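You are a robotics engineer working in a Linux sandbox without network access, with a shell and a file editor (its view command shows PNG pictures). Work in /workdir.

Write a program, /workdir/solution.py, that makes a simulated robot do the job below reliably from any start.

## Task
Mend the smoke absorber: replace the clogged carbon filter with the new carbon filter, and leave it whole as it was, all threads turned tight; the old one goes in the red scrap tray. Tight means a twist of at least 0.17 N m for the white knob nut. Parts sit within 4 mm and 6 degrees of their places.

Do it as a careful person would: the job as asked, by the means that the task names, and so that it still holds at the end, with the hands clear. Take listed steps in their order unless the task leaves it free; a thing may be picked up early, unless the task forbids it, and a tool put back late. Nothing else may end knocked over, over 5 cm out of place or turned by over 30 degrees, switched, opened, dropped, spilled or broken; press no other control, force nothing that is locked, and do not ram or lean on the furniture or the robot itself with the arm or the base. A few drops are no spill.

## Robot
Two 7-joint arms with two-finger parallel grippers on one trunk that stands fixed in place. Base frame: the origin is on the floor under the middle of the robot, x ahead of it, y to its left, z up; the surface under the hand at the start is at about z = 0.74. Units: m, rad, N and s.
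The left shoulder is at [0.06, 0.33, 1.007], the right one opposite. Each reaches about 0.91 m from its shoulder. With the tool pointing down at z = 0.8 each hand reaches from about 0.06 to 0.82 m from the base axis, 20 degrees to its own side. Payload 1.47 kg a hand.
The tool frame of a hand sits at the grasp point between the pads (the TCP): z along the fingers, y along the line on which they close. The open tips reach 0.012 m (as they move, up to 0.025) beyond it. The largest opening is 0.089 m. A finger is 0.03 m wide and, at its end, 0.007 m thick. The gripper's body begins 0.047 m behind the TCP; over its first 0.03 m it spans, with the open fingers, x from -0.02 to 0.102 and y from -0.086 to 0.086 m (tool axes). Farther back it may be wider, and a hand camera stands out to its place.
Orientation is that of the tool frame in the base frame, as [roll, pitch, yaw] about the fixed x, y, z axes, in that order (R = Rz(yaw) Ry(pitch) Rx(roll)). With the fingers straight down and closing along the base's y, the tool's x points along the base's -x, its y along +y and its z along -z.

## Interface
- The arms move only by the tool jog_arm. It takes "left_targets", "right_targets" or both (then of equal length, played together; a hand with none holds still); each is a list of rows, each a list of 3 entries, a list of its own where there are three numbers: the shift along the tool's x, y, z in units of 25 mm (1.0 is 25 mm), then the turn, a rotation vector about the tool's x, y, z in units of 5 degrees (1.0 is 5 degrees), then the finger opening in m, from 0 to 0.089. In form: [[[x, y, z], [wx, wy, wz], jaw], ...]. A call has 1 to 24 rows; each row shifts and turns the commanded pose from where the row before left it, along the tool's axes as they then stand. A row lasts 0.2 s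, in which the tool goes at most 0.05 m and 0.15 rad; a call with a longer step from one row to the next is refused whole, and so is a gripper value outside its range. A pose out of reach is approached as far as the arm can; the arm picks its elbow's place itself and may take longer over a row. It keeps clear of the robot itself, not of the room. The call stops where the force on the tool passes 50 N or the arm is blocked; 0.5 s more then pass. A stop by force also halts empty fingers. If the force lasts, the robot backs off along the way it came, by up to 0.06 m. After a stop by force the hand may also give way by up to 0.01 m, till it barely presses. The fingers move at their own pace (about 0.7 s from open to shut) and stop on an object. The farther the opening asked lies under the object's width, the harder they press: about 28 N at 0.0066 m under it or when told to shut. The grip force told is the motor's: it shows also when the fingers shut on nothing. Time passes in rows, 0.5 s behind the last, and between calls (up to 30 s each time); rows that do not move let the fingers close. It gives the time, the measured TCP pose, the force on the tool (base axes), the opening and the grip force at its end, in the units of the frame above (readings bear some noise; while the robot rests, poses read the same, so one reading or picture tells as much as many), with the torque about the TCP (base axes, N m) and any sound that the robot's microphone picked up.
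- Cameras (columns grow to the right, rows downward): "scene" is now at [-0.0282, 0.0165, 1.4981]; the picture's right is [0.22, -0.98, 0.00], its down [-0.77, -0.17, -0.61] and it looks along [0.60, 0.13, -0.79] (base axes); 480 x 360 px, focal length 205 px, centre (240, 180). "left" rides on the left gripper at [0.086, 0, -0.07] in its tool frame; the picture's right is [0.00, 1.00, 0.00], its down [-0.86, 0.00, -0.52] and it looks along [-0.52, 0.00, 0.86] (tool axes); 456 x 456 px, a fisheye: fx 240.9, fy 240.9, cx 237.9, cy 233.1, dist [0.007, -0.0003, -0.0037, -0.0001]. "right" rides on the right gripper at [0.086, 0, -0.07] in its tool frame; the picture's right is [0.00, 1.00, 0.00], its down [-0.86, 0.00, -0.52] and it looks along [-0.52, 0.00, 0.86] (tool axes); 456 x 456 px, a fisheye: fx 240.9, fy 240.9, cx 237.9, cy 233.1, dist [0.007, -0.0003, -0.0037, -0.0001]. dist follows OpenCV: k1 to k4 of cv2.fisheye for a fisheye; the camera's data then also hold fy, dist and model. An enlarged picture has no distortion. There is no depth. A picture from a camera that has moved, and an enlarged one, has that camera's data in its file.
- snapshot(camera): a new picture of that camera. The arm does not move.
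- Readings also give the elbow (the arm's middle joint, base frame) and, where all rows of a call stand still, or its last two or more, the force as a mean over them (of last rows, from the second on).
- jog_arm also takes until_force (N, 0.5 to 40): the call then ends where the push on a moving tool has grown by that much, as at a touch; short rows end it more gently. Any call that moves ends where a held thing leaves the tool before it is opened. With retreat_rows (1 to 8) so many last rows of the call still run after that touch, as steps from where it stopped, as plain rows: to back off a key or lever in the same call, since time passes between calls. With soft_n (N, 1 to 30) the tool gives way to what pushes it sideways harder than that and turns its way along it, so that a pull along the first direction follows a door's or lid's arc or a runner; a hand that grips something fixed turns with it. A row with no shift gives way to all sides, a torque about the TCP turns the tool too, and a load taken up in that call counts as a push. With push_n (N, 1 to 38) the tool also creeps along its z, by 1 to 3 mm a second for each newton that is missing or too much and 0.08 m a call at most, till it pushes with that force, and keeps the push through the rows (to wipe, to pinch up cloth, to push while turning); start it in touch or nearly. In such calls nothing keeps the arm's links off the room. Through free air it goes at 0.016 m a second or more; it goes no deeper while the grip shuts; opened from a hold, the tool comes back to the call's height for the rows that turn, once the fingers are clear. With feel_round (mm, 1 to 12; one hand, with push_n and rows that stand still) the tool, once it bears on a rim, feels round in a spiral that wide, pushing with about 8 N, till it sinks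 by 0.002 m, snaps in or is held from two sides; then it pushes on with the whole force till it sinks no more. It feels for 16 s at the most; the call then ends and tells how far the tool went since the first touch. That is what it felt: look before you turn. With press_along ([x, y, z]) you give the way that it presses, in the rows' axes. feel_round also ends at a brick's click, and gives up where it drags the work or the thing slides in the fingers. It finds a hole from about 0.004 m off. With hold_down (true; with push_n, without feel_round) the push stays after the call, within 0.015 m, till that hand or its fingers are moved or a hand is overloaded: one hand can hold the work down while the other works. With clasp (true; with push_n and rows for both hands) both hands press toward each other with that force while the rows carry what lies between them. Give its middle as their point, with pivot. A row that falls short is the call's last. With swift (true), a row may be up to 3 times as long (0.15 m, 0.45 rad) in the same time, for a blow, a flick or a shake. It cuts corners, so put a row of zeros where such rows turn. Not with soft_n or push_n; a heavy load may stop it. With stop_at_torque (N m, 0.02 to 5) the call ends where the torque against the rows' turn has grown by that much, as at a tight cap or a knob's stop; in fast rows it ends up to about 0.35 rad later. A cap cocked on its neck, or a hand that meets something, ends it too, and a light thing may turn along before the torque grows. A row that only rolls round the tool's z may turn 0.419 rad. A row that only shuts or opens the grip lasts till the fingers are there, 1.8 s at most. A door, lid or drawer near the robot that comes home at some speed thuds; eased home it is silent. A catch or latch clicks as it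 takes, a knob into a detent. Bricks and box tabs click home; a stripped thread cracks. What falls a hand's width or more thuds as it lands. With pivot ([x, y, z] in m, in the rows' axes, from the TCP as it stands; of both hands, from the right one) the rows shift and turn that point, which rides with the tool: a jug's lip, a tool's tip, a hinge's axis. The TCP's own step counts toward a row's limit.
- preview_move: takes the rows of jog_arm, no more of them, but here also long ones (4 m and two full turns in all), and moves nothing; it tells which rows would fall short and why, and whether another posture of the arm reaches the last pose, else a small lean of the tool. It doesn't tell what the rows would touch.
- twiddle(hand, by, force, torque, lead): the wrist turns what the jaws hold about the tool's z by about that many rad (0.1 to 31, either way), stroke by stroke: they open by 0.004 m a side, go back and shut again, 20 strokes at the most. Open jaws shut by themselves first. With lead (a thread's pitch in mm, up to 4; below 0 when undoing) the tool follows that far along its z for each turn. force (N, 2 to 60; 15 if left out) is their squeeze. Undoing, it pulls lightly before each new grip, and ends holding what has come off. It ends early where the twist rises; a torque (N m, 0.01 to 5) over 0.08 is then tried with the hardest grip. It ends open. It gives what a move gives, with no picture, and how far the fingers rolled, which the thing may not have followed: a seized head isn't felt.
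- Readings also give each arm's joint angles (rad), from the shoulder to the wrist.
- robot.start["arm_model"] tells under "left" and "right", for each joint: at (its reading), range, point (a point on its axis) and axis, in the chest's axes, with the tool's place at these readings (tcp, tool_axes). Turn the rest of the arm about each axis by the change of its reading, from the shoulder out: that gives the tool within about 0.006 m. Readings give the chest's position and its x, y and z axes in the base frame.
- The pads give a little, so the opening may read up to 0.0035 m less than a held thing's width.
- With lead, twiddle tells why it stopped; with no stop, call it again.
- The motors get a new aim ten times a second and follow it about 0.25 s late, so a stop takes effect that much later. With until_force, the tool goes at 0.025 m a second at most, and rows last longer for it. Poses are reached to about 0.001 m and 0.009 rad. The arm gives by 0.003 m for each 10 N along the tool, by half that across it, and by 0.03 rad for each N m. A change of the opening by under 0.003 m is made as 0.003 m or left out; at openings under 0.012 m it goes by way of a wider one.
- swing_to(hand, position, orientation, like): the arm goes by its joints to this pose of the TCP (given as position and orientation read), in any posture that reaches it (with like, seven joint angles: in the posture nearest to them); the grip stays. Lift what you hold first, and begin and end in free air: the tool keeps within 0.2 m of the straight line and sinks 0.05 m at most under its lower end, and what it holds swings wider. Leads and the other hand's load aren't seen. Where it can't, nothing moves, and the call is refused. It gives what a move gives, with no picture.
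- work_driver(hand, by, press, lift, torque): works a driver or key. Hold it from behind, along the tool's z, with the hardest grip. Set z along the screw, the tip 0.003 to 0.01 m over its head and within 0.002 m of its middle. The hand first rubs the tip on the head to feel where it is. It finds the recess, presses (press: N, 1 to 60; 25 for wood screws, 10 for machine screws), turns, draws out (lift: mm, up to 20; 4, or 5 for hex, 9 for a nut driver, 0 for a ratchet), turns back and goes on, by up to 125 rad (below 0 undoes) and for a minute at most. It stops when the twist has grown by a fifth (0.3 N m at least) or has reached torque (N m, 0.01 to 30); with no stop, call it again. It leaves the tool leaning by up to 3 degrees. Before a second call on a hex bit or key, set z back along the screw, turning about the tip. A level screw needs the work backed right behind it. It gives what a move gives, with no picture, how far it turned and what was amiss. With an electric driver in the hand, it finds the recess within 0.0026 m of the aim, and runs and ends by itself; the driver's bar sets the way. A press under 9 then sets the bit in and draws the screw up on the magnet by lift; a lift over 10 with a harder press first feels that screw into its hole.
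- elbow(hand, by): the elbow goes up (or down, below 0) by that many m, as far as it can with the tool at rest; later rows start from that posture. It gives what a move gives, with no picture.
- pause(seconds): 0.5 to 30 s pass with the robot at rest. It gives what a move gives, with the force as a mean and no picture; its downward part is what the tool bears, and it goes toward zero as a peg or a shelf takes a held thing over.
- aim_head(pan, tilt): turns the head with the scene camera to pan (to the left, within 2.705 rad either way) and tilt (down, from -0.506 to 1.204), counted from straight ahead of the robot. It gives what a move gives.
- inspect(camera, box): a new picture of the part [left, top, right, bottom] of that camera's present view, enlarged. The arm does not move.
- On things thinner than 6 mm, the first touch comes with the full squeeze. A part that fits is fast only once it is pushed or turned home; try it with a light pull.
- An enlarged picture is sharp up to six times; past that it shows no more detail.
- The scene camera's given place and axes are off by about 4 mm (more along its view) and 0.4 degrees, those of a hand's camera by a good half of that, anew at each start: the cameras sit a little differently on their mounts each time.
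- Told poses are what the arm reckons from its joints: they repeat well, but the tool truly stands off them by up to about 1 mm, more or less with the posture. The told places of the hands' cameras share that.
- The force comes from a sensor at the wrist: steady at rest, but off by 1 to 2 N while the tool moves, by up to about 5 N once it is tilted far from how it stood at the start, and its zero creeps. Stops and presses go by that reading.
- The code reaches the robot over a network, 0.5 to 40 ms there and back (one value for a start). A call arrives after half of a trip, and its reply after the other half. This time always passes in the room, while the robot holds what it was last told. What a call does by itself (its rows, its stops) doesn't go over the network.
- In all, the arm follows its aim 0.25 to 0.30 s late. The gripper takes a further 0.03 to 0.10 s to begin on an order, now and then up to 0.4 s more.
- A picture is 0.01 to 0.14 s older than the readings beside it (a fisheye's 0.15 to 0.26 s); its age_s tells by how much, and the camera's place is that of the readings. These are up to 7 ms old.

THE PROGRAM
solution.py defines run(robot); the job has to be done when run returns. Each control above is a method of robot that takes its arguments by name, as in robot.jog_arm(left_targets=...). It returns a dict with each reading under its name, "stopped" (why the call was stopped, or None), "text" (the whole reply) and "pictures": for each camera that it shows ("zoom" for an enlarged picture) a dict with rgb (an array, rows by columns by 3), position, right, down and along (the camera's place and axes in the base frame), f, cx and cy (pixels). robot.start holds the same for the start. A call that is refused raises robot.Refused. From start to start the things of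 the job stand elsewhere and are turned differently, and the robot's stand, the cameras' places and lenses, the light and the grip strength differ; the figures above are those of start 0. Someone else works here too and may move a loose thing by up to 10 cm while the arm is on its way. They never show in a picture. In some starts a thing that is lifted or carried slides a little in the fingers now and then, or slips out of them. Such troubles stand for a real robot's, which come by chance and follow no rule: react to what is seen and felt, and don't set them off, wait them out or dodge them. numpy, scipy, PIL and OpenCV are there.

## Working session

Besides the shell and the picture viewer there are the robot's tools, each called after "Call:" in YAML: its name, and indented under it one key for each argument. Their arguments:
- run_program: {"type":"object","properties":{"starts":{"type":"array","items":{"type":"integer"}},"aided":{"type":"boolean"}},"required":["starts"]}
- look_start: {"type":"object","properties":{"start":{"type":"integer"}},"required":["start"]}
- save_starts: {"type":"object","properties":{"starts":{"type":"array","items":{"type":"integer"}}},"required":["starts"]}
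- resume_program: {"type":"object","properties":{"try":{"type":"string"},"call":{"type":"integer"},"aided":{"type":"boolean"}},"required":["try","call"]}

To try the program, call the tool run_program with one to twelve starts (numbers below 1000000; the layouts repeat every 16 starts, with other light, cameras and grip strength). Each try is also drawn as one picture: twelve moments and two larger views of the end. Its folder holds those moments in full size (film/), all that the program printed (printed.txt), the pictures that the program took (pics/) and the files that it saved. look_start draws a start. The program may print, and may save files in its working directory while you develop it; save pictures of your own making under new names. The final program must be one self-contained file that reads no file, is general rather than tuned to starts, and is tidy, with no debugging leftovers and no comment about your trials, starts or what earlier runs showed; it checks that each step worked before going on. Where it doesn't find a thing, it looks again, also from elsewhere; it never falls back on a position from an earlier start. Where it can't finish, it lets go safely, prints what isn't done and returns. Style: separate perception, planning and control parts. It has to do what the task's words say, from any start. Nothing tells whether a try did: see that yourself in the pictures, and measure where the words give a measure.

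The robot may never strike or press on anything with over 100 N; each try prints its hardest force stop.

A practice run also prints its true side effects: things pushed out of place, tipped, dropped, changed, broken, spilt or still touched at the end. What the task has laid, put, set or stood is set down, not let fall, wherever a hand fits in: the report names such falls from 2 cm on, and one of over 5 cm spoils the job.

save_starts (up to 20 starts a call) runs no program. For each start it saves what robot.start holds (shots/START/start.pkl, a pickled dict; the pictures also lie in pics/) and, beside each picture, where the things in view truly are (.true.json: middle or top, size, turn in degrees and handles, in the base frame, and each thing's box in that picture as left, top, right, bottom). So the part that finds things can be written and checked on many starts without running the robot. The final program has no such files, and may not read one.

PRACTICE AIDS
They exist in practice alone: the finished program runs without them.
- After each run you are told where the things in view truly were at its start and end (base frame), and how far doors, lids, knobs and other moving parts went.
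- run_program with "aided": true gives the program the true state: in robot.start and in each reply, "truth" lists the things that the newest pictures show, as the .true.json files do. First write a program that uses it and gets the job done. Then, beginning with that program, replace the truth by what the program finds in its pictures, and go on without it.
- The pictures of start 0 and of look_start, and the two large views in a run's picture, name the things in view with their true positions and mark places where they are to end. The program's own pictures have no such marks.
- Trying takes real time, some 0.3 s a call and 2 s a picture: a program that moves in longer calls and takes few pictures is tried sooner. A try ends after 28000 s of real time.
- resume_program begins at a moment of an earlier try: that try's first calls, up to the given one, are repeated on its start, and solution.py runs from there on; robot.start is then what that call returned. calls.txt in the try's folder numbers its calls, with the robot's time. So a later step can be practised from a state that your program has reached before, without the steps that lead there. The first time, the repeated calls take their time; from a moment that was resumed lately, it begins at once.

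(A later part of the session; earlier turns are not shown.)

```bash
cd /workdir && wc -l src/* solution.py && grep -c "^def bench_in" solution.py && cat build.sh && cat src/a_things.py src/b_perception.py
```

```text
   144 src/a_things.py
   302 src/b_perception.py
   395 src/c_planning.py
   206 src/d_control.py
   406 src/e_job.py
    80 src/z_debug.py
  1533 solution.py
  3066 total
1
#!/bin/sh
cd /workdir
cat src/a_things.py src/b_perception.py src/c_planning.py src/d_control.py src/e_job.py > solution.py
[ "$1" = dev ] && cat src/z_debug.py >> solution.py
python -c "import solution" && rm -f log.txt && wc -l solution.py
"""Mends the smoke absorber: swaps its clogged carbon filter for the new one.

Parts: the things of the job, perception, planning, control, and the job itself.
Poses are 4 x 4 matrices in the base frame; units are m, rad, N and s.
"""
from dataclasses import dataclass
from itertools import product

import cv2
import numpy as np
from scipy.spatial import ConvexHull
from scipy.spatial.transform import Rotation

# ======================================================================================
# Geometry and the things of the job
# ======================================================================================

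BENCH = 0.74         # height of the bench top
BODY_TOP = 0.070     # heights over the absorber's foot
FILTER_SEAT = 0.038
NUT_SEAT = 0.0745
STUD_TOP = 0.085
STUD_X = 0.075       # the studs stand this far either side of the absorber's middle
TRAY_FLOOR = 0.004
NUT_RADIUS = 0.0123
NUT_BORE = 0.0033
NUT_TRAVEL = 0.007   # from the seat up to the studs' plain ends
PITCH = 0.001        # of the studs' thread


def frame(position=(0.0, 0.0, 0.0), yaw=0.0):
    """Upright pose; arrays of positions and yaws give an array of poses."""
    position, yaw = np.asarray(position, float), np.asarray(yaw, float)
    pose = np.tile(np.eye(4), np.broadcast_shapes(position.shape[:-1], yaw.shape) + (1, 1))
    pose[..., 0, 0] = pose[..., 1, 1] = np.cos(yaw)
    pose[..., 1, 0], pose[..., 0, 1] = np.sin(yaw), -np.sin(yaw)
    pose[..., :3, 3] = position
    return pose


def offset(shift=(0.0, 0.0, 0.0), turn=(0.0, 0.0, 0.0)):
    """Pose from a shift and a rotation vector."""
    pose = frame(shift)
    pose[:3, :3] = Rotation.from_rotvec(turn).as_matrix()
    return pose


def raised(pose, height):
    return frame((0.0, 0.0, height)) @ pose


def place(pose, points):
    """Points given in a pose's frame, in the frame around it."""
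    return np.asarray(points) @ np.swapaxes(pose[..., :3, :3], -1, -2) + pose[..., None, :3, 3]


def yaw_of(pose):
    return np.arctan2(pose[..., 1, 0], pose[..., 0, 0])


def tilt_of(pose):
    return np.arccos(np.clip(pose[2, 2], -1.0, 1.0))


def turn_of(pose):
    return Rotation.from_matrix(pose[:3, :3]).as_rotvec()


def wrap(angle, period=2 * np.pi):
    return (angle + period / 2) % period - period / 2


def apart(a, b):
    """Distance of two poses, seen from above."""
    return np.linalg.norm(a[..., :2, 3] - b[..., :2, 3], axis=-1)


def circle(radius, height, count):
    angles = np.arange(count) * 2 * np.pi / count
    return np.column_stack([radius * np.cos(angles), radius * np.sin(angles), np.full(count, height)])


class Solid:
    """A convex body with the colour class that it shows (None: any)."""

    def __init__(self, corners, colour=None):
        self.corners = np.asarray(corners, float)
        self.planes = np.unique(ConvexHull(self.corners).equations.round(6), axis=0)
        self.colour = colour

    def distance(self, points):
        return (points @ self.planes[:, :3].T + self.planes[:, 3]).max(-1)


def box(length, width, bottom, top, colour=None):
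    return Solid(list(product((-length / 2, length / 2), (-width / 2, width / 2), (bottom, top))), colour)


@dataclass(eq=False)
class Shape:
    """A thing's model: origin in the middle of its foot, x along its handle."""
    layers: list             # solids as they cover one another in a picture
    outline: Solid           # the solid whose edges are measured
    symmetry: float          # turning by this angle leaves the outline as it was
    height: float            # with handles, studs and nuts
    shoulder: float = 0.0    # the fingertips stop just over this height
    grip: float = 0.0        # width between the fingers

    @property
    def top(self):
        return self.outline.corners[:, 2].max()

    @property
    def radius(self):
        return np.linalg.norm(self.outline.corners[:, :2], axis=1).max()


def _shapes():
    body = box(0.174, 0.142, 0.0, BODY_TOP, "blue")
    plate = box(0.174, 0.142, 0.0, NUT_SEAT - BODY_TOP, "grey")
    fresh, clogged = (box(0.120, 0.120, 0.0, 0.012, colour) for colour in ("grey", "tan"))
    tray = box(0.165, 0.165, 0.0, 0.028, "red")
    knob = Solid(np.vstack([circle(NUT_RADIUS, z, 16) for z in (0.0, 0.015)]), "white")
    pin = Solid(np.vstack([circle(radius, z, 24) for radius, z in ((0.003, 0), (0.003, 0.009), (0.0021, 0.0105))]))
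    closed = [body, box(0.174, 0.142, BODY_TOP, NUT_SEAT, "grey"), box(0.126, 0.122, 0.074, NUT_SEAT)]
    return (Shape(closed, box(0.174, 0.142, 0.0, NUT_SEAT, "casing"), np.pi, 0.094, NUT_SEAT, 0.010),
            Shape([body, box(0.128, 0.128, 0.069, BODY_TOP)], body, np.pi, STUD_TOP),
            Shape([plate, box(0.126, 0.122, 0.004, 0.0045)], plate, np.pi, 0.024, 0.0045, 0.010),
            Shape([fresh], fresh, np.pi / 2, 0.029, 0.012, 0.010),
            Shape([clogged], clogged, np.pi / 2, 0.029, 0.012, 0.010),
            Shape([tray, box(0.110, 0.110, 0.027, 0.028)], tray, np.pi / 2, 0.034),
            Shape([knob], knob, 0.0, 0.015, 0.0, 0.0245),
            Shape([pin], pin, 0.0, STUD_TOP - NUT_SEAT))


CLOSED_ABSORBER, OPEN_ABSORBER, GRILLE, FILTER, CLOGGED_FILTER, TRAY, NUT, STUD = _shapes()


@dataclass(eq=False)
class Thing:
    name: str
    shape: Shape
    pose: np.ndarray = None
    holder: "Thing" = None   # what it sits in or on, if not the bench


# ======================================================================================
# Perception
# ======================================================================================

MAT_TINT = np.array([-0.27, -0.16])   # log(red / green), log(blue / green) of the mat against grey

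MAP_CENTRE, MAP_CELLS, MAP_STEP = np.array([0.65, 0.0]), 120, 0.005

# How far a fitted pose may leave its guess: shifts and turns along the thing's own axes.
RESTING = np.array([0.02, 0.02, 0.0003, 0.001, 0.001, 0.2])
ANYHOW = np.array([0.02, 0.02, 0.02, 0.3, 0.3, 0.3])
PINCHED = np.array([0.01, 0.0005, 0.005, 0.005, 0.2, 0.01])
MOUNT_ERROR = np.array([0.0025, 0.0025, 0.003, 0.004, 0.004, 0.004])


def ramp(value, low, high):
    return np.clip((value - low) / (high - low), 0.0, 1.0)


def colour_classes(rgb):
    """Each pixel's share in the colour classes, with the green mat as the white balance."""
    level = np.log(cv2.GaussianBlur(rgb, (0, 0), 1.2) + 8)
    red, blue, light = level[..., 0] - level[..., 1], level[..., 2] - level[..., 1], level.mean(-1)
    mat = (abs(red + 0.29) < 0.15) & (abs(blue + 0.2) < 0.15)
    usual = [np.median(c[mat]) for c in (red, blue, light)] if mat.mean() > 0.05 else (-0.26, -0.19, 4.85)
    red, blue = red - float(usual[0] - MAT_TINT[0]), blue - float(usual[1] - MAT_TINT[1])
    light = light - float(usual[2])
    classes = {"green": ramp(-red, 0.07, 0.17) * ramp(-blue, -0.02, 0.06),
               "blue": ramp(blue, 0.10, 0.22),
               "red": ramp(red, 0.25, 0.4) * ramp(blue, -0.45, -0.3)}
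    plain = (1 - np.maximum(classes["green"], classes["blue"])) * ramp(-red, -0.35, -0.2)
    classes["white"] = plain * ramp(light, 0.15, 0.35)
    classes["grey"] = plain - classes["white"]
    classes["casing"] = classes["grey"] + classes["blue"]
    classes["tan"] = plain * ramp(-blue, 0.06, 0.14)
    classes["light"] = light
    return classes


class View:
    """An enlarged picture with its camera; mount corrects the camera's told place."""

    def __init__(self, picture, mount=np.eye(4)):
        axes = np.column_stack([picture[key] for key in ("right", "down", "along")])
        self.camera = offset(picture["position"], Rotation.from_matrix(axes).as_rotvec()) @ mount
        self.focal = picture["f"]
        self.middle = np.array([picture["cx"], picture["cy"]]) - 0.5
        self.rgb = picture["rgb"].astype(np.float32)
        self.classes = colour_classes(self.rgb)
        self.seen = np.ones(self.rgb.shape[:2], np.float32)

    @property
    def eye(self):
        return self.camera[:3, 3]

    def project(self, points):
        local = (points - self.eye) @ self.camera[:3, :3]
        return self.middle + self.focal * local[..., :2] / np.maximum(local[..., 2:], 1e-3)

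    def scale(self, points):
        """Pixels to the metre at these points."""
        return self.focal / ((points - self.eye) @ self.camera[:3, 2])

    def cast(self, points, height):
        """Where the lines of sight through the points meet a level plane."""
        rays = points - self.eye
        return self.eye + rays * (height - self.eye[2]) / rays[..., 2:]

    def hide(self, corners):
        """Leaves out the part of the picture that a convex body covers."""
        pixels = np.clip(self.project(corners), -1e4, 1e4)
        cv2.fillConvexPoly(self.seen, cv2.convexHull(pixels.round().astype(np.int32)), 0.0)

    @staticmethod
    def sample(image, pixels):
        return cv2.remap(image, pixels.astype(np.float32), None, cv2.INTER_LINEAR, borderValue=0)

    def from_above(self, centre, height, cells, step):
        """The pixels of a square grid of points in a level plane; rows go along y."""
        axis = np.arange(-cells, cells + 1) * step
        x, y = np.meshgrid(centre[0] + axis, centre[1] + axis)
        return self.project(np.dstack([x, y, np.full_like(x, height)]))


def paint(grid, points, origin, step, value):
    """Fills the convex hull of the points in a grid whose first cell lies at origin."""
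    corners = ((points[:, :2] - origin) / step * 16).round().astype(np.int32)
    cv2.fillConvexPoly(grid, cv2.convexHull(corners), value, shift=4)


def templates(view, shape, pose, cells, step):
    """Weights for each colour class, and for a band around the thing, as seen in the plane of its top."""
    labels = np.zeros((2 * cells + 1, 2 * cells + 1), np.uint8)
    for number, solid in enumerate(shape.layers, 1):
        flat = view.cast(place(pose, solid.corners), pose[2, 3] + shape.top)
        paint(labels, flat, pose[:2, 3] - cells * step, step, number)
    outside = cv2.distanceTransform((labels == 0).astype(np.uint8), cv2.DIST_L2, 3) * step
    band = (outside > 0) & (outside <= max(min(0.015, shape.radius / 2), 1.5 * step))
    parts = {solid.colour: labels == number for number, solid in enumerate(shape.layers, 1) if solid.colour}
    area = sum(part.sum() for part in parts.values())
    weights = {colour: part / (2 * area) for colour, part in parts.items()}
    weights["around"] = band / (2 * band.sum())
    return {colour: weight.astype(np.float32) for colour, weight in weights.items()}


def match(view, shape, guess, radius, step, turns):
    """Scores from -1 to 1 for upright poses on a grid around the guess: [turn, row, column]."""
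    centre, top = guess[:3, 3], guess[2, 3] + shape.top
    walls = np.linalg.norm(view.cast(centre, top)[:2] - centre[:2])
    cells = int((shape.radius + walls + 0.016) / step) + 2
    pixels = view.from_above(centre, top, cells + int(radius / step), step)
    seen = view.sample(view.seen, pixels)
    agreement = {s.colour: 2 * view.sample(view.classes[s.colour], pixels) - 1 for s in shape.layers if s.colour}
    agreement["around"] = 1 - 2 * view.sample(view.classes[shape.outline.colour], pixels)
    agreement["around"] = 0.6 * agreement["around"] + 0.4 * view.sample(view.classes["green"], pixels)
    scores = []
    for turn in turns:
        weights = templates(view, shape, frame(centre, yaw_of(guess) + turn), cells, step)
        total = sum(cv2.matchTemplate(agreement[c] * seen, w, cv2.TM_CCORR) for c, w in weights.items())
        scores.append(total / np.maximum(cv2.matchTemplate(seen, sum(weights.values()), cv2.TM_CCORR), 0.3))
    return np.array(scores)


def search(view, shape, guess, radius, tries=1):
    """The upright poses within radius of the guess that suit the picture best, as (score, pose)."""
    def best(scores, around, step, turns):
        turn, row, column = np.unravel_index(scores.argmax(), scores.shape)
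        shift = (np.array([column, row]) - scores.shape[1] // 2) * step
        return scores.max(), frame(around[:3, 3] + [*shift, 0.0], yaw_of(around) + turns[turn])

    step = shape.radius / 18 if shape.symmetry else shape.radius / 5
    turns = np.arange(-shape.symmetry / 2, shape.symmetry / 2, np.radians(7.5)) if shape.symmetry else [0.0]
    small_turns = np.radians(np.arange(-8, 9, 2)) if shape.symmetry else [0.0]
    scores = match(view, shape, guess, radius, step, turns)
    rows, columns = np.indices(scores.shape[1:])
    found = []
    for _ in range(tries):
        _, pose = best(scores, guess, step, turns)
        for fine in (step, step / 3):
            score, pose = best(match(view, shape, pose, 6 * fine, fine, small_turns), pose, fine, small_turns)
        found.append((score, pose))
        row, column = np.unravel_index(scores.max(0).argmax(), rows.shape)
        scores[:, np.hypot(rows - row, columns - column) * step < shape.radius] = -1
    return sorted(found, key=lambda hit: -hit[0])


def outline_points(view, shape, pose):
    """Points on a thing's outline in its own frame, and the outward normals there in the picture."""
    if shape is NUT:
        rims = [(circle(NUT_RADIUS, NUT.top, 32), 1.0), (circle(NUT_BORE, NUT.top, 16), -1.0)]
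        points = np.vstack([rim for rim, _ in rims])
        along = np.vstack([side * np.cross((0, 0, 1), rim) for rim, side in rims])
        along *= np.sign((view.eye - pose[:3, 3]) @ pose[:3, 2])
    else:
        corners = shape.outline.corners
        order = cv2.convexHull(view.project(place(pose, corners)).astype(np.float32), clockwise=True,
                               returnPoints=False)[:, 0]
        points, along = [], []
        for start, end in zip(corners[order], corners[np.roll(order, -1)]):
            length = np.linalg.norm(end - start)
            spacing, ends = (0.0007, 0.0003) if shape is STUD else (0.005, 0.009)
            for part in np.arange(ends, length - 0.9 * ends, spacing) / length:
                points.append(start + part * (end - start))
                along.append(end - start)
        points, along = np.array(points), np.array(along)
    way = view.project(place(pose, points + 1e-3 * along)) - view.project(place(pose, points))
    way /= np.linalg.norm(way, axis=1, keepdims=True)
    return points, np.column_stack([-way[:, 1], way[:, 0]])


def find_edges(view, shape, pose, reach):
    """Looks across the outline, up to reach either way, for the step from the thing to what is behind.

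    Gives the points in view, the normals, the pixels found, and which of them are clear steps.
    """
    points, normals = outline_points(view, shape, pose)
    world = place(pose, points)
    pixels, scale = view.project(world), view.scale(world)
    flank = 5
    span = int(np.clip(reach * np.median(scale), 2, 80)) + flank
    across = np.arange(-span, span + 1)
    lines = pixels[:, None] + across[:, None] * normals[:, None]
    tangents = np.column_stack([normals[:, 1], -normals[:, 0]])[:, None]

    def profile(image):
        return np.mean([view.sample(image, lines + side * tangents) for side in (-3, -1.5, 0, 1.5, 3)], 0)

    visible = profile(view.seen)[:, span - flank:span + flank + 1].min(1) > 0.99
    inside = profile(view.classes["light" if shape in (NUT, STUD) else shape.outline.colour])
    sums = np.cumsum(inside, 1)
    step = (2 * sums[:, flank:-flank] - sums[:, :-2 * flank] - sums[:, 2 * flank:]) / flank
    step[profile(view.seen)[:, flank:-flank] < 0.99] = 0
    rows = np.arange(len(points))
    rough = (step * (1 - 0.3 * (across[flank:-flank] / span) ** 2)).argmax(1)
    clear = step[rows, rough] > (0.12 if shape in (NUT, STUD) else 0.4)
    contrast = np.linalg.norm(np.diff(profile(view.rgb), axis=1), axis=2) ** 2
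    near = (rough + flank)[:, None] + np.arange(-3, 4)
    weights = contrast[rows[:, None], near] + 1e-6
    found = pixels + ((weights * (across[near] + 0.5)).sum(1) / weights.sum(1))[:, None] * normals
    return points[visible], normals[visible], found[visible], clear[visible]


@dataclass
class Fit:
    pose: np.ndarray
    mount: np.ndarray    # further correction of the camera's place
    support: float       # share of the visible outline that lies on edges in the picture
    count: int           # of such points


def fit_outline(views, shape, guess, freedom, reach=0.004, mount_error=np.zeros(6)):
    """Moves a thing's model, and the camera's mount if asked, until the outline lies on the pictures' edges."""
    spread = np.concatenate([freedom, mount_error])
    cameras = [view.camera for view in views]
    foot = shape.top * (0.2 if shape is STUD else 0.999)
    change = np.zeros(12)

    def unpack(values):
        values = values * spread
        mount = offset(values[6:9], values[9:])
        for view, camera in zip(views, cameras):
            view.camera = camera @ mount
        return guess @ offset(values[:3], values[3:6]), mount

    def misses(values, edges):
        pose, _ = unpack(values)
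        parts = []
        for view, (points, normals, pixels, clear) in zip(views, edges):
            world = place(pose, points[clear])
            parts.append(((view.project(world) - pixels[clear]) * normals[clear]).sum(1) / view.scale(world))
        return np.concatenate(parts)

    for width in np.geomspace(reach, 0.001, 3 + int(reach > 0.005) * 3):
        edges = [find_edges(view, shape, unpack(change)[0], width) for view in views]
        upper = np.concatenate([points[clear, 2] > foot for points, _, _, clear in edges])
        trust = np.where(upper, 1.0, 0.02)   # the edges at a thing's foot are blurred by its shadow
        for tolerance in (width / 2, width / 4, width / 6):
            miss = misses(change, edges)
            slopes = np.column_stack([(misses(change + 1e-3 * e, edges) - miss) / 1e-3 for e in np.eye(12)])
            weights = trust / (1 + (miss / tolerance) ** 2) / (0.0006 + width / 2) ** 2
            change = change - np.linalg.solve(slopes.T * weights @ slopes + np.eye(12),
                                              slopes.T @ (weights * miss) + change)
    pose, mount = unpack(change)
    close = np.maximum(0.0006, 1.0 / views[0].scale(pose[:3, 3]))
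    count = int((abs(misses(change, edges))[upper] < close).sum())
    in_view = sum((points[:, 2] > foot).sum() for points, _, _, _ in edges)
    for view, camera in zip(views, cameras):
        view.camera = camera
    return Fit(pose, mount, count / max(in_view, 1), count)


def along_tab(view, pose):
    """A filter's pose, turned so that x lies along its tab."""
    def evidence(candidate):
        total = 0.0
        for side, height in product((-0.005, 0.005), (FILTER.top, FILTER.height)):
            x, y = np.meshgrid(np.linspace(-0.016, 0.016, 17), side + np.linspace(-0.0025, 0.0025, 7))
            strip = view.sample(view.classes["light"],
                                view.project(place(candidate, np.dstack([x, y, np.full_like(x, height)]))))
            total += abs(np.percentile(strip[2:] - strip[:-2], (30, 70), axis=1)).min(0).max()
        return total

    return max((pose, pose @ frame(yaw=np.pi / 2)), key=evidence)


def share_of_colour(view, shape, pose):
    """How much of a filter's top face, at this pose, has its colour."""
    x, y = np.meshgrid(np.linspace(-0.04, 0.04, 17), np.linspace(-0.04, 0.04, 17))
    pixels = view.project(place(pose, np.dstack([x, y, np.full_like(x, shape.top)])))
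    tan = np.median(view.sample(view.classes["tan"], pixels)[view.sample(view.seen, pixels) > 0.99])
    return tan if shape is CLOGGED_FILTER else 1 - tan


def bench_in(view):
    """The part of a picture that the bench top takes: the hull of its green mat."""
    mat = cv2.morphologyEx((view.classes["green"] > 0.6).astype(np.uint8), cv2.MORPH_OPEN, np.ones((5, 5)))
    _, labels, stats, _ = cv2.connectedComponentsWithStats(mat)
    areas = stats[1:, cv2.CC_STAT_AREA]
    bench = np.zeros(mat.shape, np.float32)
    if areas.size:
        large = np.isin(labels, 1 + np.flatnonzero(areas > 0.05 * areas.max()))
        cv2.fillConvexPoly(bench, cv2.convexHull(cv2.findNonZero(large.astype(np.uint8))), 1.0)
    return bench


def bench_map(view, things):
    """Grids over the bench: where a thing may be laid, and where other things stand."""
    pixels = view.from_above(MAP_CENTRE, BENCH, MAP_CELLS, MAP_STEP)
    bench = view.sample(bench_in(view), pixels) > 0.5
    known = np.zeros(bench.shape, np.uint8)
    for thing in things:
        cover = np.vstack([thing.shape.outline.corners, circle(thing.shape.radius * 0.75, thing.shape.height, 8)])
        paint(known, view.cast(place(thing.pose, cover), BENCH), MAP_CENTRE - MAP_CELLS * MAP_STEP, MAP_STEP, 1)
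    known = cv2.dilate(known, np.ones((3, 3))) > 0
    strange = bench & ~known & (view.sample(view.classes["green"], pixels) < 0.4)
    strange = cv2.morphologyEx(strange.astype(np.uint8), cv2.MORPH_OPEN, np.ones((5, 5)))
    clutter = np.zeros_like(strange)
    for contour in cv2.findContours(strange, cv2.RETR_EXTERNAL, cv2.CHAIN_APPROX_SIMPLE)[0]:
        cv2.fillConvexPoly(clutter, cv2.convexHull(contour), 1)
    return bench & (clutter == 0), clutter > 0
```

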